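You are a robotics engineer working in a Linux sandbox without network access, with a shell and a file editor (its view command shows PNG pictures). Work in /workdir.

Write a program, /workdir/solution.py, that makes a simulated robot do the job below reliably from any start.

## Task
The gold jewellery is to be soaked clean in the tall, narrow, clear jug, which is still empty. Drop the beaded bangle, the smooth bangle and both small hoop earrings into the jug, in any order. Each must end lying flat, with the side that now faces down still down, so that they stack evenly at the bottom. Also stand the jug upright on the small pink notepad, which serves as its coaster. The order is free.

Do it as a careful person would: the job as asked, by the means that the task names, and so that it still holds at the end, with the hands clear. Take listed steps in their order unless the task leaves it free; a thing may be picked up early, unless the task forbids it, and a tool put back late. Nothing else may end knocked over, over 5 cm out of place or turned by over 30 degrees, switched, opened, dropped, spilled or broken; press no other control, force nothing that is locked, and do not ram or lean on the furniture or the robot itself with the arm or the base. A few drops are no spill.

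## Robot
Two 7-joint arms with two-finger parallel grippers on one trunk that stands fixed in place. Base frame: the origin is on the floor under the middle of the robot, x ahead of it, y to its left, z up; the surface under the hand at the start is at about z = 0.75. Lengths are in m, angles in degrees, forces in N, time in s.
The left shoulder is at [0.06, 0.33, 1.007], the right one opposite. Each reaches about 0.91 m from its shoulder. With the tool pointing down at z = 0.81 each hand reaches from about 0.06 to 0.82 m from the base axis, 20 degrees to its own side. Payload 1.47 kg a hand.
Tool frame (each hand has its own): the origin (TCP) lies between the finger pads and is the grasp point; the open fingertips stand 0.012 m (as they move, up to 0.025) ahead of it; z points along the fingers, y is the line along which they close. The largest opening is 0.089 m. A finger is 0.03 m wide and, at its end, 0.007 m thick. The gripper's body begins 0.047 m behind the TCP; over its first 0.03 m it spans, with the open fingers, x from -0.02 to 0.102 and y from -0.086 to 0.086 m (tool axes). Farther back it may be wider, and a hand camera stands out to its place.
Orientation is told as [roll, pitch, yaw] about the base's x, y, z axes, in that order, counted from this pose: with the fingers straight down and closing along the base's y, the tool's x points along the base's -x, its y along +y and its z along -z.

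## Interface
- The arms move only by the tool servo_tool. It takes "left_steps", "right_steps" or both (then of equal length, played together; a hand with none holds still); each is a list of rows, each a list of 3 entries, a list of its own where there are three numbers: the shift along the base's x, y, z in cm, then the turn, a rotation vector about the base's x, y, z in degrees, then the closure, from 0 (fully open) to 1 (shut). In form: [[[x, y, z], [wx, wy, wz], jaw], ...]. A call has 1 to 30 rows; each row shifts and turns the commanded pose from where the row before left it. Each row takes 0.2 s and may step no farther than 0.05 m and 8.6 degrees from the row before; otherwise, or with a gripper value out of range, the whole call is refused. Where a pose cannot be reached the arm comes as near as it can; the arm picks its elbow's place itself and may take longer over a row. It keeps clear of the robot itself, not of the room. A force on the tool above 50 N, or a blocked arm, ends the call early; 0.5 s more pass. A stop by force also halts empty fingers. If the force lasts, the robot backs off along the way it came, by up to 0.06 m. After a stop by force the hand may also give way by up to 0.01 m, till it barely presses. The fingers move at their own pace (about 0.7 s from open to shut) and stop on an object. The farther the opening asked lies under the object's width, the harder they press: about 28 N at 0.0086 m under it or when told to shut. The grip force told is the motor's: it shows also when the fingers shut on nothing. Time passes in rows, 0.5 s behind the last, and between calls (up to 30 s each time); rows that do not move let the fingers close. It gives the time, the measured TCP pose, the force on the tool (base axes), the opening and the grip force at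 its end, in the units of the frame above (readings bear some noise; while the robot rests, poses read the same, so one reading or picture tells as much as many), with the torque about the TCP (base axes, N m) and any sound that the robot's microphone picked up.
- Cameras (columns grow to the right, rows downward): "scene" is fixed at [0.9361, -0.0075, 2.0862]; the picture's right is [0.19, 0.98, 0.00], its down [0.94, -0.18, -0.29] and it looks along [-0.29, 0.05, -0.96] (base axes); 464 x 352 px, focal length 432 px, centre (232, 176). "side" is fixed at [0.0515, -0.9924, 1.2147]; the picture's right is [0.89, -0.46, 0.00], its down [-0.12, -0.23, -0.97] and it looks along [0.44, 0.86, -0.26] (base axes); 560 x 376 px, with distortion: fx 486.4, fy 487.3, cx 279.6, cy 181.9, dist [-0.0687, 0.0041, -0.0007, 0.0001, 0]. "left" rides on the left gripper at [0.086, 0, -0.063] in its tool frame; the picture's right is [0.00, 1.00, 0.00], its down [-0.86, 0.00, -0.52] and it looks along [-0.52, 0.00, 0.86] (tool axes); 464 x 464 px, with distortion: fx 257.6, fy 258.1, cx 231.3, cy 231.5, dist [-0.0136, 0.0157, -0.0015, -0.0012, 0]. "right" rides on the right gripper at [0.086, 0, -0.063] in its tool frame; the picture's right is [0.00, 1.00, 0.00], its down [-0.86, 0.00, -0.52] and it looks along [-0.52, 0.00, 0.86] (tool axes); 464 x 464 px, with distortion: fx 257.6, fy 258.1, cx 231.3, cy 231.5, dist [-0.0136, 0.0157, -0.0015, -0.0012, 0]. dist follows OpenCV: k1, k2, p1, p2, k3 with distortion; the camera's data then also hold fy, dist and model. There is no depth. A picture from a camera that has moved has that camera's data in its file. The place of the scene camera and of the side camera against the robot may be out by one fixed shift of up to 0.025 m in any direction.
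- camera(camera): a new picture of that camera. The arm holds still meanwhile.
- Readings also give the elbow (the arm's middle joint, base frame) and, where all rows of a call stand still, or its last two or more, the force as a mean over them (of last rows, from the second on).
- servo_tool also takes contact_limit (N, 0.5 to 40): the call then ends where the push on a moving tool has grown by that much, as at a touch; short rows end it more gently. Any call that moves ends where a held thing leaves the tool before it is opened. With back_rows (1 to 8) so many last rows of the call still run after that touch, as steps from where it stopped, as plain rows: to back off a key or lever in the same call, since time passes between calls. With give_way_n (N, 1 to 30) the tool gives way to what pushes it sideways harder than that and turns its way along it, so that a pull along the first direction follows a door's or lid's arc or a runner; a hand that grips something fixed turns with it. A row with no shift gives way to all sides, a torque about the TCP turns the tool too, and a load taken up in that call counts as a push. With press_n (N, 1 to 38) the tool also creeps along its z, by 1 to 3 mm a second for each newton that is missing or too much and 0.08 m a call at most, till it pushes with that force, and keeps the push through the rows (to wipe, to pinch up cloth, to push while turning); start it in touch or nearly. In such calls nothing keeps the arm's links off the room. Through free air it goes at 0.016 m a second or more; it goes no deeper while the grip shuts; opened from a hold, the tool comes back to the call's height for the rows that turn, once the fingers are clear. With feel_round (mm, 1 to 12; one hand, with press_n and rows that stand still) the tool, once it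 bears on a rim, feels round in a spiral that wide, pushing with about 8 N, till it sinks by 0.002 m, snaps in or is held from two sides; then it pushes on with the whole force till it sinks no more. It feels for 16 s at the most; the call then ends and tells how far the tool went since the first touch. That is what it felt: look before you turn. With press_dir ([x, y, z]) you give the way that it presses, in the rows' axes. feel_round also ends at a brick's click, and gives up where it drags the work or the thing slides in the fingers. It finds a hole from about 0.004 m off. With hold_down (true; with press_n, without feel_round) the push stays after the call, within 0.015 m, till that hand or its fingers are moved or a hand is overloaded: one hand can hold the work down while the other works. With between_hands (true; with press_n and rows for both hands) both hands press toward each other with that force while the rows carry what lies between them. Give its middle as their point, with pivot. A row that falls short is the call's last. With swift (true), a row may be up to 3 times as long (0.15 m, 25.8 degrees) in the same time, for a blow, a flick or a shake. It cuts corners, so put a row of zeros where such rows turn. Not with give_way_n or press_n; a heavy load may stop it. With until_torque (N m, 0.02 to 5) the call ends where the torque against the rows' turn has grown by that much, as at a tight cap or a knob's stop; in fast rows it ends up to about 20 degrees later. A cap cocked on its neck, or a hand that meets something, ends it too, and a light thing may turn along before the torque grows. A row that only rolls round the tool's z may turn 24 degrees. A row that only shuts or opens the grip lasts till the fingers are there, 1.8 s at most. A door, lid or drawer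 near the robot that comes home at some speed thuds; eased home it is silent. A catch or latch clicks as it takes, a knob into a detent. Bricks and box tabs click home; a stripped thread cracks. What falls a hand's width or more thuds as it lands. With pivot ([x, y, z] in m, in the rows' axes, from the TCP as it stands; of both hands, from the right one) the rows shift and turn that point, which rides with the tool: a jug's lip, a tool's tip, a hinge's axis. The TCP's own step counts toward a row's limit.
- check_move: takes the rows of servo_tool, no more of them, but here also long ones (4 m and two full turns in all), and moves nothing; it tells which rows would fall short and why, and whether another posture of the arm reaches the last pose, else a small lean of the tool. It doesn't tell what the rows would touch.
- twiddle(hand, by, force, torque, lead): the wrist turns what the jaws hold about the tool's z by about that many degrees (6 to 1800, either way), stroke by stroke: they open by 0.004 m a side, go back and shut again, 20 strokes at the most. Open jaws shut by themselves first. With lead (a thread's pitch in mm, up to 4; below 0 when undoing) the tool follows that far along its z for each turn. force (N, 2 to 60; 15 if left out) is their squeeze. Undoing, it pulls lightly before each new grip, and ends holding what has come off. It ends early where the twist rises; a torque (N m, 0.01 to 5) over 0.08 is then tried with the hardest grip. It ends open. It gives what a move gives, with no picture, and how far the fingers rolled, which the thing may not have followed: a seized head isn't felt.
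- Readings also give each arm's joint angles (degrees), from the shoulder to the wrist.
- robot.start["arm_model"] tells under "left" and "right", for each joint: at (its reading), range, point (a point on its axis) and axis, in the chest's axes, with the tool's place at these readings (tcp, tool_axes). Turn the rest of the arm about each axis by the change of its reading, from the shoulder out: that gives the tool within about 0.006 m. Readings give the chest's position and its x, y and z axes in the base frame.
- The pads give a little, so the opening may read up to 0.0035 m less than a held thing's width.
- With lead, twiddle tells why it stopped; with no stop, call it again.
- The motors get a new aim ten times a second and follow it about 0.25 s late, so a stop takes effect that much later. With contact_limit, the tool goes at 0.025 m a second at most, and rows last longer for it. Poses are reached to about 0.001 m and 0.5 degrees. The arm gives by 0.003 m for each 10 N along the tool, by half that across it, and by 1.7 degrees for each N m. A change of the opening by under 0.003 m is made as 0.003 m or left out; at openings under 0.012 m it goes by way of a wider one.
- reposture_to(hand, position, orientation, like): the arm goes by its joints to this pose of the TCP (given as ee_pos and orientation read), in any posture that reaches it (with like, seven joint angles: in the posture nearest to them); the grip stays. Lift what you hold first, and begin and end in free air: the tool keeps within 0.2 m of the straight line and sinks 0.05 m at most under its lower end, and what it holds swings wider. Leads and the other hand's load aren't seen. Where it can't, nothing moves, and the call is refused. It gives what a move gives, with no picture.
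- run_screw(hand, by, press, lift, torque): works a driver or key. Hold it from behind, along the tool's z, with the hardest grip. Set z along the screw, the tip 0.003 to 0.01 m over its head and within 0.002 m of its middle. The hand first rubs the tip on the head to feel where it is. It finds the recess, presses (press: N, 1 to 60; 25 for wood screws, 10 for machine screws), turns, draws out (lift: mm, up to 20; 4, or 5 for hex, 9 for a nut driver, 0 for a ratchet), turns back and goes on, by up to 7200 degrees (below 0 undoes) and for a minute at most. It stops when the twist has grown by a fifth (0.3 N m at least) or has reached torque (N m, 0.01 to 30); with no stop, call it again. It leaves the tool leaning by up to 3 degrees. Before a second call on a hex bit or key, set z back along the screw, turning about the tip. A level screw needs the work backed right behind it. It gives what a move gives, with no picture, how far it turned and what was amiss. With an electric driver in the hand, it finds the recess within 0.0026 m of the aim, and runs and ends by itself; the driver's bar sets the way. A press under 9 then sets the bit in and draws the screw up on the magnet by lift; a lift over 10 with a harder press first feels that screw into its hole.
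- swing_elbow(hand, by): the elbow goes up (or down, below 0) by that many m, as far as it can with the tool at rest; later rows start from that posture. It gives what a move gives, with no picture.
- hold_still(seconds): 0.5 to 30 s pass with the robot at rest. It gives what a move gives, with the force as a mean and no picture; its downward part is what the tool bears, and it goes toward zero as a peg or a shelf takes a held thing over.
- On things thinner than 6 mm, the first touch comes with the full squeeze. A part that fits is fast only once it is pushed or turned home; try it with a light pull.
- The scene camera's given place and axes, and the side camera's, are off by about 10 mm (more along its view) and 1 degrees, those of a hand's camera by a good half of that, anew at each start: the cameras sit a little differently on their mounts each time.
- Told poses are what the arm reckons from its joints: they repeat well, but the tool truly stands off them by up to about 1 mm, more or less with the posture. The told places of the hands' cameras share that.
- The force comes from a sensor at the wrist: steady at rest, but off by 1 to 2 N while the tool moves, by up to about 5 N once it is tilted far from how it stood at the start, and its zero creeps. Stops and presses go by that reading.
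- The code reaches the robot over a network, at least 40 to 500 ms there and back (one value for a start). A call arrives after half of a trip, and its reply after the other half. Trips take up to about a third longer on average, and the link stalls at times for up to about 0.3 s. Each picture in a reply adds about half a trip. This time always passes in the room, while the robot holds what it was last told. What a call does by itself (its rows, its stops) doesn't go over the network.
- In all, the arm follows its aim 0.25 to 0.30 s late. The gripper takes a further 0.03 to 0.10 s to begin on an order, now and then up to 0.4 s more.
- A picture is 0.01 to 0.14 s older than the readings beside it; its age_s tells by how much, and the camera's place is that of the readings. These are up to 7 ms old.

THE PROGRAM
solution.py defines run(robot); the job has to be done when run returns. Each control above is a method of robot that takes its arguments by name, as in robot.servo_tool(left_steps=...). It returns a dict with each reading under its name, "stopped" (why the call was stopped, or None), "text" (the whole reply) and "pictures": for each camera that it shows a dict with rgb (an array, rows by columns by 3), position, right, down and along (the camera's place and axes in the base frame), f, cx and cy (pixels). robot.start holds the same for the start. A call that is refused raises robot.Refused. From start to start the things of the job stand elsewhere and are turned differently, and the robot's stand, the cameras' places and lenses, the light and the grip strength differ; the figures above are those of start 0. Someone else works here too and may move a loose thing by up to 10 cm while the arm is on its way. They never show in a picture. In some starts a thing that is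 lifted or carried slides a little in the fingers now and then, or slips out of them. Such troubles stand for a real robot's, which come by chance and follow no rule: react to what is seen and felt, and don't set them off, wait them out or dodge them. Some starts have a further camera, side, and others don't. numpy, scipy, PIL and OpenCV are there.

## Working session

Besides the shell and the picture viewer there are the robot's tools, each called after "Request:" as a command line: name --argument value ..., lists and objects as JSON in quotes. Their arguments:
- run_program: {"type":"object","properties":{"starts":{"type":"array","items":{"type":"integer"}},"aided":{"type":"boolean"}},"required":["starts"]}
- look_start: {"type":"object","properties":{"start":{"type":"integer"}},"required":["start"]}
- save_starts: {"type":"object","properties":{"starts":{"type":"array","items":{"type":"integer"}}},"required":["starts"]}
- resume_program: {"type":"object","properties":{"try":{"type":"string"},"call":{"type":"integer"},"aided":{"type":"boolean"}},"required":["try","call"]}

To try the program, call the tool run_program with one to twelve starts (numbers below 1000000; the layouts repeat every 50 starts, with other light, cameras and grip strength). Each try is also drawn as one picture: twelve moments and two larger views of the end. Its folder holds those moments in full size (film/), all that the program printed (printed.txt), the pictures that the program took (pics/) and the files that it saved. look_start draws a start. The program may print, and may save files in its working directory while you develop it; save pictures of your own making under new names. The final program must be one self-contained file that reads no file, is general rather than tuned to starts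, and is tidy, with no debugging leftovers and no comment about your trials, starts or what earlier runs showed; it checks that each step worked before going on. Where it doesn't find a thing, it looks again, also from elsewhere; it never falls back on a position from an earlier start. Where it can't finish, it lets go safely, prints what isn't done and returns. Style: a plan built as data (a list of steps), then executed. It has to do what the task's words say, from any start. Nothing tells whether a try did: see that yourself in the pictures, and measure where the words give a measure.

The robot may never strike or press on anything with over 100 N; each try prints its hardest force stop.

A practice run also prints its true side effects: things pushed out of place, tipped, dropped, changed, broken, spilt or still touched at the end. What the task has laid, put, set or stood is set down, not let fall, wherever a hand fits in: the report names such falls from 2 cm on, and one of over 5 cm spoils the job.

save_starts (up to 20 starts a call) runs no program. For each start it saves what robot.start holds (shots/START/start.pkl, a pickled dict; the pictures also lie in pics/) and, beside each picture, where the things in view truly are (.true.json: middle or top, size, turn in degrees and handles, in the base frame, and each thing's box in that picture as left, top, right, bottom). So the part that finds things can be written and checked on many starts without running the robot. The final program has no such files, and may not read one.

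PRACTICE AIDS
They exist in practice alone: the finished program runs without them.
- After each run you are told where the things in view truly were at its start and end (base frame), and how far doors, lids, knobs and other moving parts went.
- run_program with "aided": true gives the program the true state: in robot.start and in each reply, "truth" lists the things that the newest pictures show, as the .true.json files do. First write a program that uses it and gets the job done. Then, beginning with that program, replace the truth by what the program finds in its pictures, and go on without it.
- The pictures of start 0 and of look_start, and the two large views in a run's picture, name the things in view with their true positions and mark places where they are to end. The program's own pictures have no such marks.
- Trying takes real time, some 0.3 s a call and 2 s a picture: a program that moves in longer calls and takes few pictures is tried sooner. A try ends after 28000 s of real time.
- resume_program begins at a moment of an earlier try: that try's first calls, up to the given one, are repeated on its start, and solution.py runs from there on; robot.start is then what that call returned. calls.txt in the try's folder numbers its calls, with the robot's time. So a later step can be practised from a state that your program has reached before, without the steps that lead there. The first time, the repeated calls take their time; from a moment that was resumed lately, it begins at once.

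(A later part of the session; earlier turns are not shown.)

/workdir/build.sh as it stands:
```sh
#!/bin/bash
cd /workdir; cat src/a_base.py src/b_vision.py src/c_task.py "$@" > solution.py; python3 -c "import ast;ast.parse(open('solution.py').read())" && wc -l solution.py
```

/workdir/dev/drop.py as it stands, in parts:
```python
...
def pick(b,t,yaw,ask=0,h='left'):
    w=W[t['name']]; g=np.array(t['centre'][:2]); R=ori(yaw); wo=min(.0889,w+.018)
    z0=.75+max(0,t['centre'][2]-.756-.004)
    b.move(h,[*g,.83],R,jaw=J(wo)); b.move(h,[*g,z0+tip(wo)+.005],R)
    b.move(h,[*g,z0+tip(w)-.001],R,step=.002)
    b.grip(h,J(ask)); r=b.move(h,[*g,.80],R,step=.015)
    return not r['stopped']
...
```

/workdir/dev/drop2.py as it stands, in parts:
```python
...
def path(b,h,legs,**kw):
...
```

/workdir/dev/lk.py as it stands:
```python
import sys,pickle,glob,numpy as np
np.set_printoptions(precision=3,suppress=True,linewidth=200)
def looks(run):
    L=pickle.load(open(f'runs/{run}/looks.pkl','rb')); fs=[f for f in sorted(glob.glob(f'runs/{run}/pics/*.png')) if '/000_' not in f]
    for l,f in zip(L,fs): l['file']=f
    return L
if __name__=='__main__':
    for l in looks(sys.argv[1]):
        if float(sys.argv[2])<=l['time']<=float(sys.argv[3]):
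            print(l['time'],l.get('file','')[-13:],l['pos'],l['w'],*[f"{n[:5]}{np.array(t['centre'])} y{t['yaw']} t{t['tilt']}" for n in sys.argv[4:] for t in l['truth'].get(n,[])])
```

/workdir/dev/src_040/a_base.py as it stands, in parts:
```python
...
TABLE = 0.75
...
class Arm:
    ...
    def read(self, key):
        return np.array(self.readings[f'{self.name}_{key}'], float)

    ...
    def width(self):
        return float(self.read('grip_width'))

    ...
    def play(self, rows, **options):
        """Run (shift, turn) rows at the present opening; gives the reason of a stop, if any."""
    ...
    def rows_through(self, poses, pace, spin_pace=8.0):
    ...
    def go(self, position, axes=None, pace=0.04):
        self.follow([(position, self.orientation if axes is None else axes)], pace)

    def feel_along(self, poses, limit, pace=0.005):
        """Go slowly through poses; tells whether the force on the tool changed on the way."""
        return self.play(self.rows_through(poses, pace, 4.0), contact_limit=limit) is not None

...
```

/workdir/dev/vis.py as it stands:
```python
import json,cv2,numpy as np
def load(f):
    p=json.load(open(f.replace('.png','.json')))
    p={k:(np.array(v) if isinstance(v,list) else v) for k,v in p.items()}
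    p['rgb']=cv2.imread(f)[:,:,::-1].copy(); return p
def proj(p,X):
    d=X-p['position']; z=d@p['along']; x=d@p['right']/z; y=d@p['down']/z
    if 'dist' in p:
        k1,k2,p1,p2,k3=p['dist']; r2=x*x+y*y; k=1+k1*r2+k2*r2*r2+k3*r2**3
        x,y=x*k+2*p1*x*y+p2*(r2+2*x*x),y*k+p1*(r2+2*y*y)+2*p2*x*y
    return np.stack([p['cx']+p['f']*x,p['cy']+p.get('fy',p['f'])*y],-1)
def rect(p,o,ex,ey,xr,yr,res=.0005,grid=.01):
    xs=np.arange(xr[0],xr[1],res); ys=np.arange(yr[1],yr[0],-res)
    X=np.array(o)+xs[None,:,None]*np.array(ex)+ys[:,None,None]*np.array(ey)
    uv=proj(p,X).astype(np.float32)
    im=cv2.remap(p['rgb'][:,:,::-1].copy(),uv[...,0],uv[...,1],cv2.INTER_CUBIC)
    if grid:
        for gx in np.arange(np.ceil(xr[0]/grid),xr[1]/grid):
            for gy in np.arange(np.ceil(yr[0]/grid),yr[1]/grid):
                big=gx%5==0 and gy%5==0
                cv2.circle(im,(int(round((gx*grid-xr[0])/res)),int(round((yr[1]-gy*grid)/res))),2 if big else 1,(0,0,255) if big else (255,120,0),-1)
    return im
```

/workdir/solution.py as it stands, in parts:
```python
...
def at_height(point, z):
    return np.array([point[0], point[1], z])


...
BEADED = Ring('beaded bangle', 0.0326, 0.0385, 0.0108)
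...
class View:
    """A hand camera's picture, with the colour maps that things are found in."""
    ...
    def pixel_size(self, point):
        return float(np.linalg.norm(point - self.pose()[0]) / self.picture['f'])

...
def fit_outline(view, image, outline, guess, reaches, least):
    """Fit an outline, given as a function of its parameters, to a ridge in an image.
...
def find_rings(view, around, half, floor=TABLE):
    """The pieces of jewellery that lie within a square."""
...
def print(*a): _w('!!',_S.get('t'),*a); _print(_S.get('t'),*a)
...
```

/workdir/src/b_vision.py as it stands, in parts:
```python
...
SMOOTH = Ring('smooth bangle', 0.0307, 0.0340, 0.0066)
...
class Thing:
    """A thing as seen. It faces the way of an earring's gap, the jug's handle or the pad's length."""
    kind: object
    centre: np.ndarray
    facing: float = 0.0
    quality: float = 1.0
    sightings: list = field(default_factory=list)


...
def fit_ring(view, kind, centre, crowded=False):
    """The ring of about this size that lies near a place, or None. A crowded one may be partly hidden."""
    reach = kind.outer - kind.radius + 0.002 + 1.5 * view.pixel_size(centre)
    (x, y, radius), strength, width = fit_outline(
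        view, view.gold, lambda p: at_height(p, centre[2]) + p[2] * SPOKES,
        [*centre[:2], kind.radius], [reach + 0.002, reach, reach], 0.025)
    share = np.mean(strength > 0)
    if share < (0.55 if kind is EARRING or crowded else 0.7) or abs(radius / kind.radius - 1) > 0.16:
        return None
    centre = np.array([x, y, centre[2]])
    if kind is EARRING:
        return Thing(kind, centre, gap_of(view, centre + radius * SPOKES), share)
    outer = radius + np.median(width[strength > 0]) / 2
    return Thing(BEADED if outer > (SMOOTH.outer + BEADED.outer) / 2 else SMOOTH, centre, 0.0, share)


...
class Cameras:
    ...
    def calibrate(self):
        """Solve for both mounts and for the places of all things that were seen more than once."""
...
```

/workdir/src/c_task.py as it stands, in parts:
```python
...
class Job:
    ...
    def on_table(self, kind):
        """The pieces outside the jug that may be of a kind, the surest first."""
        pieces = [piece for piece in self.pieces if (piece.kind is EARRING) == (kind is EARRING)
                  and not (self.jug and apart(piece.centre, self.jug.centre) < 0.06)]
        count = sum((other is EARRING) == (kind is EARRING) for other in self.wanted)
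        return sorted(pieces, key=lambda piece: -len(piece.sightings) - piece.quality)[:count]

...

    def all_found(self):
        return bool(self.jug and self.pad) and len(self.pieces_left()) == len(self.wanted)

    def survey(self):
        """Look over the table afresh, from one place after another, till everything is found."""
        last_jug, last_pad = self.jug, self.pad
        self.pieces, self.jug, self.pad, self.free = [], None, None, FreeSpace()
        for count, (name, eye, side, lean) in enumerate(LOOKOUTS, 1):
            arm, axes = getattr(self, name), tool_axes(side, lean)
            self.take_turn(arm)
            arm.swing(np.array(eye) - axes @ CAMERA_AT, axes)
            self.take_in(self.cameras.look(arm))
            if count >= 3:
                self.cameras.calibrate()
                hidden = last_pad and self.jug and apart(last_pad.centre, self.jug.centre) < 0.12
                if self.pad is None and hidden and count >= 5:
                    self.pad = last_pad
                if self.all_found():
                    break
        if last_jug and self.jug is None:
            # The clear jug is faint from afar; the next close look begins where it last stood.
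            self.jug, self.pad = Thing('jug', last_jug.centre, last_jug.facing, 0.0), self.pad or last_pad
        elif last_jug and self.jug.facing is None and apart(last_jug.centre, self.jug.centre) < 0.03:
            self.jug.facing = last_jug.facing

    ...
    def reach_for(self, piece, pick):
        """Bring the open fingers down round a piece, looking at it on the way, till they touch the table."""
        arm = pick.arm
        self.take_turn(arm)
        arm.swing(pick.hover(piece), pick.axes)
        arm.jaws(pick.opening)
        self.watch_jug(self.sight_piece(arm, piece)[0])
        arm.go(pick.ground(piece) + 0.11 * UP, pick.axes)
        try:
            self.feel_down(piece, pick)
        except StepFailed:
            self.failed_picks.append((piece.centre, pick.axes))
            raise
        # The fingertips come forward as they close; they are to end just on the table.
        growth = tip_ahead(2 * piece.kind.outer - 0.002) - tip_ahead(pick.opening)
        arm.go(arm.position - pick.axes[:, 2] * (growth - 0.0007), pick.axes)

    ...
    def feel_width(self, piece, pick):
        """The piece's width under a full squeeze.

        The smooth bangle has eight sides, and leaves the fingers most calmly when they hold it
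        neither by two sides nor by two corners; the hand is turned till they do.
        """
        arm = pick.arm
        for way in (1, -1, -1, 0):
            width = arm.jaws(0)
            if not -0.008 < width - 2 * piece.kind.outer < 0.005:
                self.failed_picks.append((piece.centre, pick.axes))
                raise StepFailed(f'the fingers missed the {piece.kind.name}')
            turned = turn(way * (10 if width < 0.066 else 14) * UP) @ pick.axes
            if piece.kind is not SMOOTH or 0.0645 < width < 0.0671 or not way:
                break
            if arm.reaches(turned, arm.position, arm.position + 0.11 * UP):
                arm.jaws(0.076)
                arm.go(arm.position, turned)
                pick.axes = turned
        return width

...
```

```bash
cd /workdir && cat > dev/kind1.py <<'EOF'
import sys,glob,numpy as np
sys.path.insert(0,'.'); sys.path.insert(0,'dev')
import solution as S
from lk import looks
from vis import load
rows=[]
for d in sorted(glob.glob('runs/04[0-4]_start*')):
    run=d[5:]
    try: L=looks(run)[:3]
    except Exception: continue
    out=[]
    for name,kind in (('plain bangle',S.SMOOTH),('beaded bangle',S.BEADED)):
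        o=[]
        for l in L:
            v=S.View(load(l['file']),np.zeros(6)); c=np.array(L[0]['truth'][name][0]['centre'])
            rs=[r for r in S.find_rings(v,c,0.02) if r.kind is not S.EARRING]
            if not rs: o.append(np.nan); continue
            r=rs[0]
            reach=S.BEADED.outer-S.BEADED.radius+.002+1.5*v.pixel_size(r.centre)
            (x,y,rad),st,w=S.fit_outline(v,v.gold,lambda p:S.at_height(p,r.centre[2])+p[2]*S.SPOKES,[*r.centre[:2],.0326],[reach+.002,reach,reach],.025)
            o.append(1000*(rad+np.median(w[st>0])/2))
        out.append(o)
    rows.append(out)
    a=np.array(out)
    if np.nanmax(a[0])>35.7 or np.nanmin(a[1])<36.8: print(run,a.round(1).tolist())
r=np.array(rows); print(len(r))
print('smooth pct',np.nanpercentile(r[:,0],[0,5,50,95,100]).round(1),'beaded',np.nanpercentile(r[:,1],[0,5,50,95,100]).round(1))
m=np.nanmean(r,axis=2); print('mean: smooth',np.nanpercentile(m[:,0],[0,50,100]),'beaded',np.nanpercentile(m[:,1],[0,50,100]),'min diff',np.nanmin(m[:,1]-m[:,0]))
EOF
python3 dev/kind1.py 2>&1 | grep -v Warn | tail -30; grep -n "" runs/044_start131/calls.txt | sed -n 118,135p | cut -c1-220
```

```text
040_start52 [[35.9, 35.7, 35.2], [38.6, 38.7, 38.5]]
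040_start56 [[nan, 34.1, 33.3], [37.3, 37.0, 36.4]]
040_start59 [[36.0, 35.5, 34.7], [38.6, 38.8, 38.5]]
040_start83 [[35.7, 35.1, 34.2], [37.9, 37.8, 37.3]]
042_start11 [[34.5, 33.3, 33.7], [36.9, 36.4, 36.3]]
042_start12 [[36.0, 35.6, 35.0], [38.6, 38.3, 38.0]]
042_start15 [[35.8, 35.7, 34.8], [38.4, 38.9, 37.8]]
042_start16 [[35.9, 35.5, 34.6], [38.2, 38.1, 37.5]]
042_start21 [[35.1, 34.2, 33.6], [37.4, 36.8, 36.5]]
042_start24 [[36.0, 35.6, 35.4], [38.5, 38.7, 38.1]]
042_start26 [[35.9, 35.5, 34.9], [39.2, 39.2, 37.9]]
042_start35 [[35.7, 35.2, 34.4], [38.1, 37.7, 37.8]]
043_start100 [[34.9, 33.9, 33.7], [37.7, 37.1, 36.4]]
043_start103 [[35.9, 36.0, 34.9], [38.3, 38.9, 38.3]]
043_start104 [[36.1, 35.8, 35.8], [38.9, 39.4, 38.7]]
043_start105 [[36.1, 34.9, 34.4], [37.7, 37.3, 37.0]]
043_start107 [[35.0, 34.0, 33.9], [37.6, 37.0, 36.6]]
043_start11 [[34.5, 33.3, 33.6], [36.7, 36.3, 36.2]]
043_start110 [[34.9, 34.2, 33.9], [37.7, 37.4, 36.7]]
043_start113 [[34.8, 34.2, 33.5], [37.5, 37.2, 36.7]]
044_start101 [[nan, 35.8, 34.7], [39.0, 39.2, 38.0]]
044_start105 [[36.0, 34.8, 34.3], [37.6, 37.2, 37.0]]
044_start127 [[36.0, 35.8, 35.2], [38.8, 38.7, 38.7]]
044_start128 [[34.6, 33.7, 33.4], [36.5, 36.0, 35.7]]
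044_start129 [[36.3, 36.0, 35.3], [39.1, 39.4, 38.0]]
044_start130 [[34.6, 33.9, 33.6], [36.8, 36.5, 36.3]]
044_start131 [[nan, 33.9, 33.6], [37.6, 36.8, 36.4]]
48
smooth pct [33.3 33.6 34.8 36.  36.3] beaded [35.7 36.4 37.7 39.  39.4]
mean: smooth [33.692 34.874 35.888] beaded [36.075 37.68  38.965] min diff 2.1634469587868637
118:118 212.1 s reposture_to
119:119 212.2 s camera
120:120 214.0 s servo_tool
121:121 216.0 s reposture_to
122:122 216.0 s camera
123:123 221.4 s reposture_to
124:124 221.5 s camera
125:125 228.3 s reposture_to
126:126 228.4 s camera
127:127 235.4 s reposture_to
128:128 235.4 s camera
129:129 237.7 s servo_tool
130:130 241.2 s reposture_to
131:131 242.1 s servo_tool
132:132 242.1 s camera
133:133 244.7 s servo_tool
134:134 248.9 s servo_tool
135:135 248.9 s camera
```

```bash
cd /workdir && grep -B7 -A16 "^!! 206" runs/044_start131/trace.txt | cut -c1-170; grep -B7 -A12 "^!! 152" runs/043_start11/trace.txt | cut -c1-170; grep -B6 -A14 "^!! 88" runs/044_start131/trace.txt | cut -c1-170; grep -c "left the tool" runs/04[0-4]*/printed.txt | grep -v ":0"
```

```text
  jug left [0.47  0.047] err -1,-0 0 q1.00 gold 1057
dropped True t 187.8 h(29,-19,2)t0 h(-21,10,2)t0 seen -22,11 beads 0.011
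pick beaded bangle [0.593 0.303] left side -150 lean 0 cost 0.128 t 187.8
  sight ba -1,0 seen -1,0  tilt 0 be q1.00 
  sight ba -1,0 seen -0,1  tilt 0 be q1.00 
  touch 8,4,19 /10 F [-1.1 -0.2  6. ] tq [ 0.1   0.15 -0.01]
   stop 206.4 left stopped in row 1 (left hand): the held thing left the tool; the comman [0.5931 0.3042 0.7657]
!! 206.4 drop the beaded bangle into the jug: the left arm fell short: stopped in row 1 (left hand): the held thing left the tool; the commanded pose is now the measured 
  jug left [0.47  0.047] err -0,-0 0 q1.00 gold 1073
dropped False t 212.1 h(29,-19,2)t0 h(-21,10,2)t0 seen  beads 0.011
survey t 228.3 views 3 ['b3(-1,-0)', 'h3(-3,-0)', 'h3(-0,-1)', 's2(-1,0)'] jug [0.47  0.047] -117 pad [ 0.625 -0.055]
  jug left [0.47  0.047] err -0,-0 0 q1.00 gold 1077
pick beaded bangle [0.593 0.303] left side -150 lean 0 cost 0.133 t 235.4
  sight ba -1,-0 seen -1,0  tilt 0 be q1.00 
  sight ba -1,0 seen -1,1  tilt 0 be q1.00 
  touch -2,-1,0 /10 F [0.3 0.3 0.4] tq [-0.03  0.04  0.  ]
  grip 76.5/28.0 81.9/0.0 76.5/0.9 76.5/2.2 z 0.7669 Fz 1.0
  held t 262.1 F 2.0 off -1,1,-0 err -0,1,-0 true tilt 0 from jug 122,256,-190
  held t 266.6 F 2.4 off -1,1,-0 err -1,1,-1 true tilt 0 from jug 0,0,41
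  held t 269.1 F 2.3 off -1,1,-0 err -0,2,1 true tilt 0 from jug 0,-2,7
  jug left [0.47  0.047] err -0,-0 0 q1.00 gold 3187
dropped True t 274.5 h(29,-19,2)t0 h(-21,10,2)t0 b(-1,-1,10)t0 seen -1,-0 beads 0.040
pick smooth bangle [0.47  0.366] left side -120 lean 0 cost 0.078 t 274.5
  sight ba -1,0 seen -1,0  tilt 0 sm q1.00 
  held t 129.8 F 6.6 off 2,1,0 err -0,-1,-0 true tilt 0 from jug 20,7,4
  jug left [ 0.511 -0.136] err -0,-1 0 q1.00 gold 847
dropped True t 135.1 h(-28,-9,2)t0 h(20,7,2)t0 seen -29,-10 beads 0.008
pick beaded bangle [0.557 0.195] left side -20 lean 0 cost 0.000 t 135.1
  sight ba -1,-2 seen -1,-1  tilt 0 be q1.00 
  sight ba -1,-1 seen -1,-0  tilt 0 be q1.00 
  touch -3,-5,8 /10 F [0.4 0.3 1.2] tq [-0.05  0.05  0.  ]
!! 152.4 drop the beaded bangle into the jug: the left arm fell short: stopped in row 1 (left hand): the held thing left the tool; the commanded pose is now the measured 
  jug left [ 0.511 -0.136] err -1,-1 1 q1.00 gold 864
dropped False t 156.4 h(-28,-9,2)t0 h(20,7,2)t0 seen  beads 0.008
survey t 174.1 views 3 ['b3(-1,-2)', 's3(-1,-2)', 'h3(-1,-3)', 'h2(1,-2)'] jug [ 0.511 -0.136] -133 pad [0.863 0.085]
  jug left [ 0.511 -0.136] err -1,-1 1 q0.99 gold 835
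pick beaded bangle [0.557 0.195] left side -20 lean 0 cost 0.000 t 180.2
  sight ba -1,-2 seen -1,-1  tilt 0 be q1.00 
  sight ba -1,-1 seen -1,-1  tilt 0 be q1.00 
  touch -3,-3,-2 /10 F [0.3 0.4 0.7] tq [-0.07  0.04  0.  ]
   stop 202.9 left stopped in row 1 (left hand): the held thing left the tool; the comman [0.5565 0.1962 0.767 ]
  grip 74.5/25.1 74.5/0.6 74.5/2.1 z 0.767 Fz 0.9
  held t 203.9 F 14.9 off -0,2,-0 err -1,-1,-0 true tilt 0 from jug 45,331,-190
  held t 207.8 F 15.1 off -0,2,-0 err -1,-1,0 true tilt 0 from jug -1,-2,40
  jug right [0.469 0.045] err -1,-2 -1 q1.00 gold 0
  jug left [0.469 0.046] err -1,-1 0 q1.00 gold 0
pick hoop earring [0.853 0.139] left side -40 lean 42 cost 0.988 t 67.7
  sight ba -2,1 seen -0,-0 -3 tilt 0 ho q0.89 post 0.022
  sight ba -2,1 seen -2,1 -1 tilt 0 ho q0.93 post 0.085
  touch 1,-2,-1 /10 F [ 0.1  1.1 -0.3] tq [-0.21 -0.03 -0.07]
!! 88.1 drop the first hoop earring into the jug: the fingers missed the hoop earring
  jug left [0.469 0.047] err -1,-0 0 q1.00 gold 0
dropped False t 93.3  seen  beads 0.000
survey t 109.4 views 3 ['b3(-1,-0)', 's2(-1,0)', 'h3(-2,0)', 'h3(-2,-0)'] jug [0.47  0.048] -117 pad [ 0.625 -0.055]
  jug left [0.47  0.047] err -1,-0 0 q1.00 gold 0
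pick hoop earring [0.491 0.271] left side -10 lean 0 cost 0.000 t 115.7
  sight ba -2,0 seen -2,0 -1 tilt 0 ho q0.90 post 0.026
  sight ba -2,0 seen -2,0 -2 tilt 0 ho q0.89 post 0.041
  touch 3,-6,2 /10 F [ 0.3 -0.1  0.2] tq [0.   0.06 0.  ]
  grip 36.0/28.2 36.0/2.8 z 0.7745 Fz 0.9
  held t 137.1 F 2.1 off -0,0,-0 err -2,1,-0 true tilt 0 from jug 21,222,-193
  held t 141.8 F 2.7 off -0,1,0 err -3,0,-0 true tilt 0 from jug -17,11,37
  held t 144.3 F 1.8 off -1,0,-0 err -3,1,0 true tilt 0 from jug -18,8,4
  jug left [0.47  0.047] err -1,-0 0 q1.00 gold 504
dropped True t 148.4 h(-21,10,2)t0 seen -22,11 beads 0.005
runs/040_start56/printed.txt:1
runs/041_start0/printed.txt:1
runs/041_start53/printed.txt:1
runs/043_start11/printed.txt:1
runs/044_start129/printed.txt:1
runs/044_start131/printed.txt:1
```

```bash
cd /workdir && ls -d runs/0[34]*_start* | wc -l; grep -hE "^!!" runs/03[6-9]*/trace.txt runs/04*/trace.txt | sed -E 's/^!! [0-9.]+ //; s/^[^:]*: //' | cut -c1-70 | sort | uniq -c | sort -rn; ls -d runs/03[6-9]*_start* runs/04*_start* | wc -l; grep -E "^!!.*(earring|bangle) slipped|^!!.*drop.*left the tool" runs/03[0-9]*/trace.txt runs/04*/trace.txt | cut -c1-140
```

```text
104
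     66 Done.
     18 the jug slipped in the fingers
     17 the jug has moved
     13 the jug was not found
      9 the jug was not seen clearly from above
      7 the hand met something above the hoop earring
      6 the hoop earring is no longer where it was
      5 CAP
      4 the left arm fell short: stopped in row 1 (left hand): the held thing 
      4 the jug or the notepad was not found
      4 the hand met something above the beaded bangle
      4 the fingers met something at the rim
      3 the rim was missed
      3 the left arm fell short: out of reach
      3 no hoop earring was found on the table
      2 the jug is out of reach
      2 the hoop earring slipped
      2 the fingers missed the hoop earring
      2 stand the jug on the notepad.
      1 the smooth bangle slipped
      1 the left arm fell short: stopped in row 4 (left hand): the held thing 
      1 the left arm fell short: stopped in row 2 (left hand): the held thing 
      1 the left arm fell short: stopped in row 1 (left hand): the arm was blo
      1 the jug did not come up
      1 the fingers missed the smooth bangle
      1 drop the second hoop earring into the jug.
78
runs/031_start12/trace.txt:!! 185.4 drop the beaded bangle into the jug: the left arm fell short: stopped in row 3 (left hand): the held thi
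runs/031_start34/trace.txt:!! 350.5 drop the smooth bangle into the jug: the smooth bangle slipped
runs/036_start22/trace.txt:!! 548.5 drop the smooth bangle into the jug: the smooth bangle slipped
runs/037_start31/trace.txt:!! 101.8 drop the first hoop earring into the jug: the hoop earring slipped
runs/037_start31/trace.txt:!! 194.1 drop the second hoop earring into the jug: the left arm fell short: stopped in row 1 (left hand): the he
runs/038_start22/trace.txt:!! 284.5 drop the smooth bangle into the jug: the left arm fell short: stopped in row 4 (left hand): the held thi
runs/040_start56/trace.txt:!! 134.7 drop the beaded bangle into the jug: the left arm fell short: stopped in row 2 (left hand): the held thi
runs/040_start9/trace.txt:!! 78.6 drop the first hoop earring into the jug: the hoop earring slipped
runs/043_start11/trace.txt:!! 152.4 drop the beaded bangle into the jug: the left arm fell short: stopped in row 1 (left hand): the held thi
runs/044_start129/trace.txt:!! 209.2 drop the smooth bangle into the jug: the left arm fell short: stopped in row 1 (left hand): the held th
runs/044_start131/trace.txt:!! 206.4 drop the beaded bangle into the jug: the left arm fell short: stopped in row 1 (left hand): the held th
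```

```bash
cd /workdir && python3 - <<'EOF'
p='src/b_vision.py'; s=open(p).read()
s=s.replace('''    quality: float = 1.0
    sightings''','''    quality: float = 1.0
    breadth: float = 0.0
    sightings''')
s=s.replace('''    outer = radius + np.median(width[strength > 0]) / 2
    return Thing(BEADED if outer > (SMOOTH.outer + BEADED.outer) / 2 else SMOOTH, centre, 0.0, share)''','''    breadth = 2 * radius + np.median(width[strength > 0])
    return Thing(BEADED if breadth > SMOOTH.outer + BEADED.outer else SMOOTH, centre, 0.0, share, breadth)''')
open(p,'w').write(s)

p='src/a_base.py'; s=open(p).read()
s=s.replace('''    def feel_along(self''','''    def nudge(self, position, axes):
        """A short move of open fingers on the table, made again if it is taken for a lost grip and stopped."""
        if self.play(self.rows_through([(position, axes)], 0.04)):
            self.go(position, axes)

    def feel_along(self''')
open(p,'w').write(s)

p='src/c_task.py'; s=open(p).read()
s=s.replace("        arm.go(arm.position - pick.axes[:, 2] * (growth - 0.0007), pick.axes)","        arm.nudge(arm.position - pick.axes[:, 2] * (growth - 0.0007), pick.axes)")
s=s.replace("                arm.go(arm.position, turned)","                arm.nudge(arm.position, turned)")
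s=s.replace('''    def all_found(self):''','''    def tell_bangles_apart(self):
        """Blur broadens both bangles alike, so the broader one is the beaded one."""
        kinds = [kind for kind in (BEADED, SMOOTH) if kind in self.wanted]
        bangles = sorted(self.on_table(SMOOTH), key=lambda bangle: -bangle.breadth)
        for bangle, kind in zip(bangles, kinds) if len(bangles) == len(kinds) else ():
            bangle.kind, bangle.centre = kind, at_height(bangle.centre, TABLE + kind.thick / 2)

    def all_found(self):''')
s=s.replace('''            if count >= 3:
                self.cameras.calibrate()''','''            if count >= 3:
                self.tell_bangles_apart()
                self.cameras.calibrate()''')
open(p,'w').write(s)
EOF
./build.sh dev/trace.py
```

```text
1473 solution.py
```

Request:
run_program --starts '[132,134,136,139,102,106,109,133,135,137,138,179]' --aided true

```text
start 132: the program ran to its end; ended at 284 s after 172 calls; force stops 0; side effects: none; picture: runs/045_start132/film.png
truly, at the start (base frame, m): beaded bangle middle [0.589, 0.258, 0.755], turned -10.0 degrees; jug top [0.481, -0.186, 0.758], turned 49.0 degrees; plain bangle middle [0.395, 0.099, 0.753], turned 177.0 degrees; hoop earring middle [0.488, 0.299, 0.752], turned -79.0 degrees; hoop earring middle [0.388, 0.014, 0.752], turned -148.0 degrees; water jug middle [0.497, -0.168, 0.855], turned 49.0 degrees; spiral notepad middle [0.816, -0.035, 0.754], turned -152.0 degrees; trinket dish middle [0.643, 0.365, 0.759], turned 0.0 degrees; scented candle middle [0.768, 0.247, 0.806], turned -40.0 degrees
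truly, at the end (base frame, m): beaded bangle middle [0.82, -0.036, 0.777], turned -19.0 degrees; jug top [0.82, -0.035, 0.767], turned -134.0 degrees; plain bangle middle [0.82, -0.037, 0.785], turned 169.0 degrees; hoop earring middle [0.845, -0.023, 0.769], turned 22.0 degrees; hoop earring middle [0.797, -0.048, 0.769], turned -149.0 degrees; water jug middle [0.803, -0.053, 0.864], turned -134.0 degrees; spiral notepad middle [0.816, -0.035, 0.754], turned -152.0 degrees; notebook cover middle [0.49, -0.473, 0.757], turned to 0.0 degrees (shut 178.0, open 0.0); ribbon marker middle [0.355, -0.546, 0.733]; green pen middle [0.513, -0.564, 0.763], turned -1.0 degrees; open notebook middle [0.49, -0.625, 0.755], turned 0.0 degrees
truly, parts that move: notebook cover turns from 178 (shut) to 0 (open) degrees: 0 at the start, 0 to 0 on the way, 0 at the end
283.7 Done.
['stands True t 279.2 floor 0.759 jug-pad 4,-1 tilt 0 h(25,13,11)t0 h(-23,-12,11)t0 p(0,-1,27)t0 b(0,-0,19)t0']

start 134: the program ran to its end; ended at 295 s after 173 calls; force stops 0; side effects: none; picture: runs/045_start134/film.png
truly, at the start (base frame, m): beaded bangle middle [0.413, 0.246, 0.755], turned -19.0 degrees; jug top [0.388, -0.148, 0.758], turned -7.0 degrees; plain bangle middle [0.254, 0.365, 0.753], turned -146.0 degrees; hoop earring middle [0.609, 0.155, 0.752], turned -165.0 degrees; hoop earring middle [0.377, 0.382, 0.752], turned -137.0 degrees; water jug middle [0.412, -0.151, 0.855], turned -7.0 degrees; spiral notepad middle [0.763, 0.144, 0.754], turned 178.0 degrees; scented candle middle [0.618, 0.297, 0.806], turned -40.0 degrees; trinket dish middle [0.493, 0.415, 0.759], turned 0.0 degrees; scented candle middle [0.662, 0.392, 0.806],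 turned 0.0 degrees; scented candle middle [0.715, 0.318, 0.8], turned -75.0 degrees; round tray middle [0.675, 0.338, 0.757], turned 0.0 degrees; orchid vase middle [0.797, 0.298, 0.997], turned 0.0 degrees
truly, at the end (base frame, m): beaded bangle middle [0.766, 0.144, 0.777], turned -19.0 degrees; jug top [0.764, 0.144, 0.767], turned -121.0 degrees; plain bangle middle [0.766, 0.144, 0.785], turned -132.0 degrees; hoop earring middle [0.741, 0.141, 0.769], turned -166.0 degrees; hoop earring middle [0.797, 0.159, 0.769], turned 26.0 degrees; water jug middle [0.752, 0.123, 0.864], turned -121.0 degrees; spiral notepad middle [0.763, 0.144, 0.754], turned 178.0 degrees; green pen middle [0.363, -0.514, 0.763], turned -1.0 degrees; notebook cover middle [0.34, -0.423, 0.757], turned to 0.0 degrees (shut 178.0, open 0.0); open notebook middle [0.34, -0.575, 0.755], turned 0.0 degrees; jewellery box lid middle [0.569, -0.6, 0.804], turned to -0.0 degrees (shut 0.0, open 105.0); ribbon marker middle [0.205, -0.496, 0.733]
truly, parts that move: notebook cover turns from 178 (shut) to 0 (open) degrees: 0 at the start, 0 to 0 on the way, 0 at the end; jewellery box lid turns from 0 (shut) to 105 (open) degrees: -0 at the start, -0 to -0 on the way, -0 at the end
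295.1 Done.
['stands True t 290.7 floor 0.759 jug-pad 1,-0 tilt 0 h(-23,-3,11)t0 h(33,15,11)t0 p(2,0,27)t0 b(2,0,19)t0']

start 136: the program ran to its end; ended at 324 s after 168 calls; force stops 0; side effects: none; picture: runs/045_start136/film.png
truly, at the start (base frame, m): beaded bangle middle [0.647, 0.238, 0.755], turned 179.0 degrees; jug top [0.526, -0.119, 0.758], turned 13.0 degrees; plain bangle middle [0.446, 0.307, 0.753], turned 116.0 degrees; hoop earring middle [0.727, 0.25, 0.752], turned 0.0 degrees; hoop earring middle [0.433, 0.183, 0.752], turned 66.0 degrees; water jug middle [0.549, -0.114, 0.855], turned 13.0 degrees; spiral notepad middle [0.764, -0.176, 0.754], turned -135.0 degrees
truly, at the end (base frame, m): beaded bangle middle [0.764, -0.176, 0.777], turned 160.0 degrees; jug top [0.765, -0.176, 0.767], turned -143.0 degrees; plain bangle middle [0.764, -0.176, 0.785], turned 94.0 degrees; hoop earring middle [0.792, -0.188, 0.769], turned -15.0 degrees; hoop earring middle [0.74, -0.152, 0.769], turned 147.0 degrees; water jug middle [0.745, -0.19, 0.864], turned -143.0 degrees; spiral notepad middle [0.764, -0.176, 0.754], turned -135.0 degrees; ribbon marker middle [0.405, -0.546, 0.733]; notebook cover middle [0.54, -0.473, 0.757], turned to 0.0 degrees (shut 178.0, open 0.0); green pen middle [0.563, -0.564, 0.763], turned -1.0 degrees
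truly, parts that move: notebook cover turns from 178 (shut) to 0 (open) degrees: 0 at the start, 0 to 0 on the way, 0 at the end; jewellery box lid turns from 0 (shut) to 105 (open) degrees: -0 at the start, -0 to -0 on the way, -0 at the end
323.4 Done.
['stands True t 318.2 floor 0.759 jug-pad 0,0 tilt 0 h(28,-12,11)t0 h(-24,24,11)t0 p(-0,-0,27)t0 b(-0,-0,19)t0']

start 139: the program ran to its end; ended at 458 s after 198 calls; force stops 0; side effects: none; picture: runs/045_start139/film.png
truly, at the start (base frame, m): beaded bangle middle [0.622, 0.275, 0.755], turned 0.0 degrees; jug top [0.534, -0.128, 0.758], turned 41.0 degrees; plain bangle middle [0.545, 0.153, 0.753], turned -177.0 degrees; hoop earring middle [0.655, 0.115, 0.752], turned 14.0 degrees; hoop earring middle [0.403, -0.059, 0.752], turned -50.0 degrees; water jug middle [0.552, -0.112, 0.855], turned 41.0 degrees; spiral notepad middle [0.868, -0.153, 0.754], turned 103.0 degrees; notebook cover middle [0.49, -0.473, 0.757], turned to 0.0 degrees (shut 178.0, open 0.0); soft leather tie belt middle [0.807, -0.412, 0.768], its own corners [[0.794, -0.428, 0.779], [0.819, -0.397, 0.776], [0.812, -0.393, 0.754], [0.787, -0.423, 0.754]], 8% lying open; green pen middle [0.513, -0.564, 0.763], turned -1.0 degrees; open notebook middle [0.49, -0.625, 0.755], turned 0.0 degrees; trinket dish middle [0.643, 0.365, 0.759], turned 0.0 degrees; jewellery box lid middle [0.719, -0.65, 0.804], turned to -0.0 degrees (shut 0.0, open 105.0)
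truly, at the end (base frame, m): beaded bangle middle [0.865, -0.151, 0.777], turned -22.0 degrees; jug top [0.866, -0.152, 0.767], turned -142.0 degrees; plain bangle middle [0.866, -0.151, 0.785], turned 155.0 degrees; hoop earring middle [0.897, -0.159, 0.769], turned -5.0 degrees; hoop earring middle [0.84, -0.144, 0.769], turned 164.0 degrees; water jug middle [0.846, -0.166, 0.864], turned -142.0 degrees; spiral notepad middle [0.868, -0.153, 0.754], turned 103.0 degrees; notebook cover middle [0.49, -0.473, 0.757], turned to 0.0 degrees (shut 178.0, open 0.0); ribbon marker middle [0.355, -0.546, 0.733]; green pen middle [0.513, -0.564, 0.763], turned -1.0 degrees; open notebook middle [0.49, -0.625, 0.755], turned 0.0 degrees
truly, parts that move: notebook cover turns from 178 (shut) to 0 (open) degrees: 0 at the start, 0 to 0 on the way, 0 at the end; jewellery box lid turns from 0 (shut) to 105 (open) degrees: -0 at the start, -0 to -0 on the way, -0 at the end
63.8 bring the jug within reach: the jug slipped in the fingers
134.0 bring the jug within reach: the jug slipped in the fingers
457.9 Done.
['stands True t 451.9 floor 0.759 jug-pad -3,2 tilt 0 h(32,-8,11)t0 h(-25,7,11)t0 p(1,0,27)t0 b(0,0,19)t0']

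start 102: the program ran to its end; ended at 270 s after 171 calls; force stops 0; side effects: none; picture: runs/045_start102/film.png
truly, at the start (base frame, m): beaded bangle middle [0.523, 0.131, 0.755], turned -147.0 degrees; jug top [0.384, -0.095, 0.758], turned -10.0 degrees; plain bangle middle [0.467, 0.317, 0.753], turned 111.0 degrees; hoop earring middle [0.586, 0.266, 0.752], turned -84.0 degrees; hoop earring middle [0.429, 0.218, 0.752], turned -109.0 degrees; water jug middle [0.408, -0.099, 0.855], turned -10.0 degrees; spiral notepad middle [0.792, 0.014, 0.754], turned -144.0 degrees; trinket dish middle [0.593, 0.365, 0.759], turned 0.0 degrees; scented candle middle [0.718, 0.247, 0.806], turned -40.0 degrees
truly, at the end (base frame, m): beaded bangle middle [0.795, 0.011, 0.777], turned 121.0 degrees; jug top [0.796, 0.012, 0.767], turned -105.0 degrees; plain bangle middle [0.795, 0.01, 0.785], turned 27.0 degrees; hoop earring middle [0.767, 0.01, 0.769], turned -165.0 degrees; hoop earring middle [0.823, 0.016, 0.769], turned 23.0 degrees; water jug middle [0.79, -0.011, 0.864], turned -105.0 degrees; spiral notepad middle [0.792, 0.014, 0.754], turned -144.0 degrees; notebook cover middle [0.44, -0.473, 0.757], turned to 0.0 degrees (shut 178.0, open 0.0); green pen middle [0.463, -0.564, 0.763], turned -1.0 degrees; ribbon marker middle [0.305, -0.546, 0.733]; open notebook middle [0.44, -0.625, 0.755], turned 0.0 degrees
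truly, parts that move: notebook cover turns from 178 (shut) to 0 (open) degrees: 0 at the start, 0 to 0 on the way, 0 at the end
269.5 Done.
['stands True t 265.7 floor 0.759 jug-pad 4,-2 tilt 0 h(-29,-2,11)t0 h(27,4,11)t0 p(-1,-2,27)t0 b(-1,-1,19)t0']

start 106: the program ran to its end; ended at 253 s after 162 calls; force stops 0; side effects: none; picture: runs/045_start106/film.png
truly, at the start (base frame, m): beaded bangle middle [0.572, 0.275, 0.755], turned 0.0 degrees; jug top [0.419, 0.001, 0.758], turned -96.0 degrees; plain bangle middle [0.417, 0.323, 0.753], turned 26.0 degrees; hoop earring middle [0.56, 0.186, 0.752], turned 8.0 degrees; hoop earring middle [0.325, 0.138, 0.752], turned 61.0 degrees; water jug middle [0.416, -0.023, 0.855], turned -96.0 degrees; spiral notepad middle [0.605, 0.057, 0.754], turned 96.0 degrees; trinket dish middle [0.593, 0.365, 0.759], turned 0.0 degrees; scented candle middle [0.762, 0.342, 0.806], turned 0.0 degrees; scented candle middle [0.718, 0.247, 0.806], turned -40.0 degrees; round tray middle [0.775, 0.288, 0.757], turned 0.0 degrees
truly, at the end (base frame, m): beaded bangle middle [0.605, 0.059, 0.777], turned -22.0 degrees; jug top [0.607, 0.06, 0.767], turned -120.0 degrees; plain bangle middle [0.605, 0.058, 0.785], turned 0.0 degrees; hoop earring middle [0.632, 0.05, 0.769], turned -9.0 degrees; hoop earring middle [0.584, 0.065, 0.769], turned 169.0 degrees; water jug middle [0.595, 0.039, 0.864], turned -120.0 degrees; spiral notepad middle [0.605, 0.057, 0.754], turned 96.0 degrees; notebook cover middle [0.44, -0.473, 0.757], turned to 0.0 degrees (shut 178.0, open 0.0); green pen middle [0.463, -0.564, 0.763], turned -1.0 degrees; ribbon marker middle [0.305, -0.546, 0.733]; open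 notebook middle [0.44, -0.625, 0.755], turned 0.0 degrees
truly, parts that move: notebook cover turns from 178 (shut) to 0 (open) degrees: 0 at the start, 0 to 0 on the way, 0 at the end
253.0 Done.
['stands True t 248.6 floor 0.759 jug-pad 2,3 tilt 0 h(25,-10,11)t0 h(-23,5,11)t0 p(-2,-2,27)t0 b(-2,-1,19)t0']

start 109: the program ran to its end; ended at 381 s after 161 calls; force stops 0; side effects: none; picture: runs/045_start109/film.png
truly, at the start (base frame, m): beaded bangle middle [0.622, 0.325, 0.755], turned 0.0 degrees; jug top [0.492, 0.051, 0.758], turned -51.0 degrees; plain bangle middle [0.497, 0.313, 0.753], turned 34.0 degrees; hoop earring middle [0.677, 0.3, 0.752], turned 0.0 degrees; hoop earring middle [0.534, 0.221, 0.752], turned -133.0 degrees; water jug middle [0.507, 0.032, 0.855], turned -51.0 degrees; spiral notepad middle [0.807, -0.033, 0.754], turned -55.0 degrees; trinket dish middle [0.643, 0.415, 0.759], turned 0.0 degrees; notebook cover middle [0.49, -0.423, 0.757], turned to 0.0 degrees (shut 178.0, open 0.0); scented candle middle [0.768, 0.297, 0.806], turned -40.0 degrees; scented candle middle [0.812, 0.392, 0.806], turned 0.0 degrees
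truly, at the end (base frame, m): beaded bangle middle [0.808, -0.031, 0.777], turned -75.0 degrees; jug top [0.809, -0.031, 0.767], turned -133.0 degrees; plain bangle middle [0.806, -0.031, 0.785], turned -51.0 degrees; hoop earring middle [0.819, -0.056, 0.769], turned -64.0 degrees; hoop earring middle [0.798, -0.006, 0.769], turned 114.0 degrees; water jug middle [0.792, -0.049, 0.864], turned -133.0 degrees; spiral notepad middle [0.807, -0.033, 0.754], turned -55.0 degrees; ribbon marker middle [0.355, -0.496, 0.733]; green pen middle [0.513, -0.514, 0.763], turned -1.0 degrees; notebook cover middle [0.49, -0.423, 0.757], turned to 0.0 degrees (shut 178.0, open 0.0); open notebook middle [0.49, -0.575, 0.755], turned 0.0 degrees
truly, parts that move: notebook cover turns from 178 (shut) to 0 (open) degrees: 0 at the start, 0 to 0 on the way, 0 at the end
34.6 bring the jug within reach: there is no way to move the jug to a free place
380.7 Done.
['stands True t 375.8 floor 0.759 jug-pad 1,2 tilt 0 h(11,-25,11)t0 h(-10,25,11)t0 p(-2,0,27)t0 b(-0,0,19)t0']

start 133: the program ran to its end; ended at 232 s after 149 calls; force stops 0; side effects: none; picture: runs/045_start133/film.png
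truly, at the start (base frame, m): beaded bangle middle [0.549, 0.189, 0.755], turned -69.0 degrees; jug top [0.606, -0.02, 0.758], turned 117.0 degrees; plain bangle middle [0.435, 0.318, 0.753], turned -77.0 degrees; hoop earring middle [0.649, 0.259, 0.752], turned 70.0 degrees; hoop earring middle [0.409, 0.193, 0.752], turned 136.0 degrees; water jug middle [0.595, 0.001, 0.855], turned 117.0 degrees; spiral notepad middle [0.794, 0.049, 0.754], turned -22.0 degrees; trinket dish middle [0.643, 0.365, 0.759], turned 0.0 degrees
truly, at the end (base frame, m): beaded bangle middle [0.801, 0.053, 0.777], turned 35.0 degrees; jug top [0.795, 0.047, 0.767], turned -153.0 degrees; plain bangle middle [0.799, 0.051, 0.785], turned 10.0 degrees; hoop earring middle [0.765, 0.062, 0.769], turned 150.0 degrees; hoop earring middle [0.818, 0.034, 0.769], turned -27.0 degrees; water jug middle [0.774, 0.036, 0.864], turned -153.0 degrees; spiral notepad middle [0.794, 0.049, 0.754], turned -22.0 degrees; notebook cover middle [0.49, -0.473, 0.757], turned to 0.0 degrees (shut 178.0, open 0.0); ribbon marker middle [0.355, -0.546, 0.733]; green pen middle [0.513, -0.564, 0.763], turned -1.0 degrees; open notebook middle [0.49, -0.625, 0.755], turned 0.0 degrees
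truly, parts that move: notebook cover turns from 178 (shut) to 0 (open) degrees: 0 at the start, 0 to 0 on the way, 0 at the end
232.4 Done.
['stands True t 228.8 floor 0.759 jug-pad 1,-2 tilt 0 h(-30,15,11)t0 h(23,-13,11)t0 p(4,4,27)t0 b(6,6,19)t0']

start 135: the program ran to its end; ended at 247 s after 152 calls; force stops 0; side effects: none; picture: runs/045_start135/film.png
truly, at the start (base frame, m): beaded bangle middle [0.462, 0.124, 0.755], turned 76.0 degrees; jug top [0.459, -0.101, 0.758], turned 128.0 degrees; plain bangle middle [0.45, 0.296, 0.753], turned 70.0 degrees; hoop earring middle [0.567, 0.245, 0.752], turned 1.0 degrees; hoop earring middle [0.46, 0.213, 0.752], turned 162.0 degrees; water jug middle [0.444, -0.082, 0.855], turned 128.0 degrees; spiral notepad middle [0.829, 0.084, 0.754], turned 69.0 degrees; trinket dish middle [0.593, 0.415, 0.759], turned 0.0 degrees; scented candle middle [0.718, 0.297, 0.806], turned -40.0 degrees; scented candle middle [0.762, 0.392, 0.806], turned 0.0 degrees; notebook cover middle [0.44, -0.423, 0.757], turned to 0.0 degrees (shut 178.0, open 0.0); round tray middle [0.775, 0.338, 0.757], turned 0.0 degrees; scented candle middle [0.815, 0.318, 0.8], turned -75.0 degrees
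truly, at the end (base frame, m): beaded bangle middle [0.833, 0.09, 0.777], turned 162.0 degrees; jug top [0.831, 0.09, 0.767], turned -152.0 degrees; plain bangle middle [0.834, 0.089, 0.785], turned 146.0 degrees; hoop earring middle [0.838, 0.114, 0.769], turned 79.0 degrees; hoop earring middle [0.824, 0.06, 0.769], turned -100.0 degrees; water jug middle [0.81, 0.079, 0.864], turned -152.0 degrees; spiral notepad middle [0.829, 0.084, 0.754], turned 69.0 degrees; green pen middle [0.463, -0.514, 0.763], turned -1.0 degrees; notebook cover middle [0.44, -0.423, 0.757], turned to 0.0 degrees (shut 178.0, open 0.0); open notebook middle [0.44, -0.575, 0.755], turned 0.0 degrees; ribbon marker middle [0.305, -0.496, 0.733]
truly, parts that move: notebook cover turns from 178 (shut) to 0 (open) degrees: 0 at the start, 0 to 0 on the way, 0 at the end
247.1 Done.
['stands True t 243.1 floor 0.759 jug-pad 2,6 tilt 0 h(7,24,11)t0 h(-7,-30,11)t0 p(3,-1,27)t0 b(2,-0,19)t0']

start 137: the program ran to its end; ended at 293 s after 162 calls; force stops 0; side effects: none; picture: runs/045_start137/film.png
truly, at the start (base frame, m): beaded bangle middle [0.592, 0.203, 0.755], turned -9.0 degrees; jug top [0.435, -0.118, 0.758], turned -124.0 degrees; plain bangle middle [0.496, 0.331, 0.753], turned -88.0 degrees; hoop earring middle [0.677, 0.25, 0.752], turned 0.0 degrees; hoop earring middle [0.409, 0.342, 0.752], turned -107.0 degrees; water jug middle [0.421, -0.138, 0.855], turned -124.0 degrees; spiral notepad middle [0.661, -0.126, 0.754], turned -116.0 degrees; trinket dish middle [0.643, 0.365, 0.759], turned 0.0 degrees; scented candle middle [0.768, 0.247, 0.806], turned -40.0 degrees
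truly, at the end (base frame, m): beaded bangle middle [0.663, -0.123, 0.777], turned -11.0 degrees; jug top [0.66, -0.125, 0.767], turned -137.0 degrees; plain bangle middle [0.662, -0.124, 0.785], turned -95.0 degrees; hoop earring middle [0.695, -0.13, 0.769], turned -10.0 degrees; hoop earring middle [0.635, -0.116, 0.769], turned 164.0 degrees; water jug middle [0.643, -0.141, 0.864], turned -137.0 degrees; spiral notepad middle [0.661, -0.126, 0.754], turned -116.0 degrees; notebook cover middle [0.49, -0.473, 0.757], turned to 0.0 degrees (shut 178.0, open 0.0); ribbon marker middle [0.355, -0.546, 0.733]; green pen middle [0.513, -0.564, 0.763], turned -1.0 degrees; open notebook middle [0.49, -0.625, 0.755], turned 0.0 degrees
truly, parts that move: notebook cover turns from 178 (shut) to 0 (open) degrees: 0 at the start, 0 to 0 on the way, 0 at the end
292.8 Done.
['stands True t 288.3 floor 0.759 jug-pad -0,1 tilt 0 h(34,-5,11)t0 h(-26,9,11)t0 p(1,1,27)t0 b(2,2,19)t0']

start 138: the program ran to its end; ended at 236 s after 149 calls; force stops 0; side effects: none; picture: runs/045_start138/film.png
truly, at the start (base frame, m): beaded bangle middle [0.572, 0.166, 0.755], turned -140.0 degrees; jug top [0.589, -0.023, 0.758], turned -94.0 degrees; plain bangle middle [0.452, 0.274, 0.753], turned 104.0 degrees; hoop earring middle [0.677, 0.25, 0.752], turned 0.0 degrees; hoop earring middle [0.436, 0.031, 0.752], turned -75.0 degrees; water jug middle [0.587, -0.047, 0.855], turned -94.0 degrees; spiral notepad middle [0.782, -0.126, 0.754], turned -159.0 degrees; trinket dish middle [0.643, 0.365, 0.759], turned 0.0 degrees; scented candle middle [0.768, 0.247, 0.806], turned -40.0 degrees; scented candle middle [0.812, 0.342, 0.806], turned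 0.0 degrees; round tray middle [0.825, 0.288, 0.757], turned 0.0 degrees
truly, at the end (base frame, m): beaded bangle middle [0.789, -0.126, 0.777], turned -179.0 degrees; jug top [0.789, -0.125, 0.767], turned -139.0 degrees; plain bangle middle [0.789, -0.127, 0.785], turned 62.0 degrees; hoop earring middle [0.803, -0.144, 0.769], turned -43.0 degrees; hoop earring middle [0.774, -0.106, 0.769], turned 137.0 degrees; water jug middle [0.771, -0.141, 0.864], turned -139.0 degrees; spiral notepad middle [0.782, -0.126, 0.754], turned -159.0 degrees; notebook cover middle [0.49, -0.473, 0.757], turned to 0.0 degrees (shut 178.0, open 0.0); ribbon marker middle [0.355, -0.546, 0.733]; green pen middle [0.513, -0.564, 0.763], turned -1.0 degrees; open notebook middle [0.49, -0.625, 0.755], turned 0.0 degrees
truly, parts that move: notebook cover turns from 178 (shut) to 0 (open) degrees: 0 at the start, 0 to 0 on the way, 0 at the end
235.8 Done.
['stands True t 232.6 floor 0.759 jug-pad 7,1 tilt 0 h(14,-19,11)t0 h(-15,19,11)t0 p(-0,-2,27)t0 b(-0,-1,19)t0']

start 179: the program ran to its end; ended at 300 s after 177 calls; force stops 0; side effects: none; picture: runs/045_start179/film.png
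truly, at the start (base frame, m): beaded bangle middle [0.672, 0.325, 0.755], turned 0.0 degrees; jug top [0.556, -0.003, 0.758], turned 38.0 degrees; plain bangle middle [0.465, 0.286, 0.753], turned 128.0 degrees; hoop earring middle [0.584, 0.27, 0.752], turned -34.0 degrees; hoop earring middle [0.59, 0.156, 0.752], turned -7.0 degrees; water jug middle [0.575, 0.012, 0.855], turned 38.0 degrees; spiral notepad middle [0.804, -0.034, 0.754], turned 126.0 degrees
truly, at the end (base frame, m): beaded bangle middle [0.811, -0.032, 0.777], turned 3.0 degrees; jug top [0.807, -0.034, 0.767], turned -134.0 degrees; plain bangle middle [0.809, -0.031, 0.785], turned 117.0 degrees; hoop earring middle [0.786, -0.021, 0.769], turned 162.0 degrees; hoop earring middle [0.835, -0.038, 0.769], turned -22.0 degrees; water jug middle [0.791, -0.051, 0.864], turned -134.0 degrees; spiral notepad middle [0.804, -0.034, 0.754], turned 126.0 degrees; ribbon marker middle [0.405, -0.496, 0.733]; green pen middle [0.563, -0.514, 0.763], turned -1.0 degrees; notebook cover middle [0.54, -0.423, 0.757], turned to 0.0 degrees (shut 178.0, open 0.0); open notebook middle [0.54, -0.575, 0.755], turned 0.0 degrees
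truly, parts that move: notebook cover turns from 178 (shut) to 0 (open) degrees: 0 at the start, 0 to 0 on the way, 0 at the end
300.0 Done.
['stands True t 295.4 floor 0.759 jug-pad 4,0 tilt 0 h(-22,13,11)t0 h(27,-4,11)t0 p(1,3,27)t0 b(3,2,19)t0']
```

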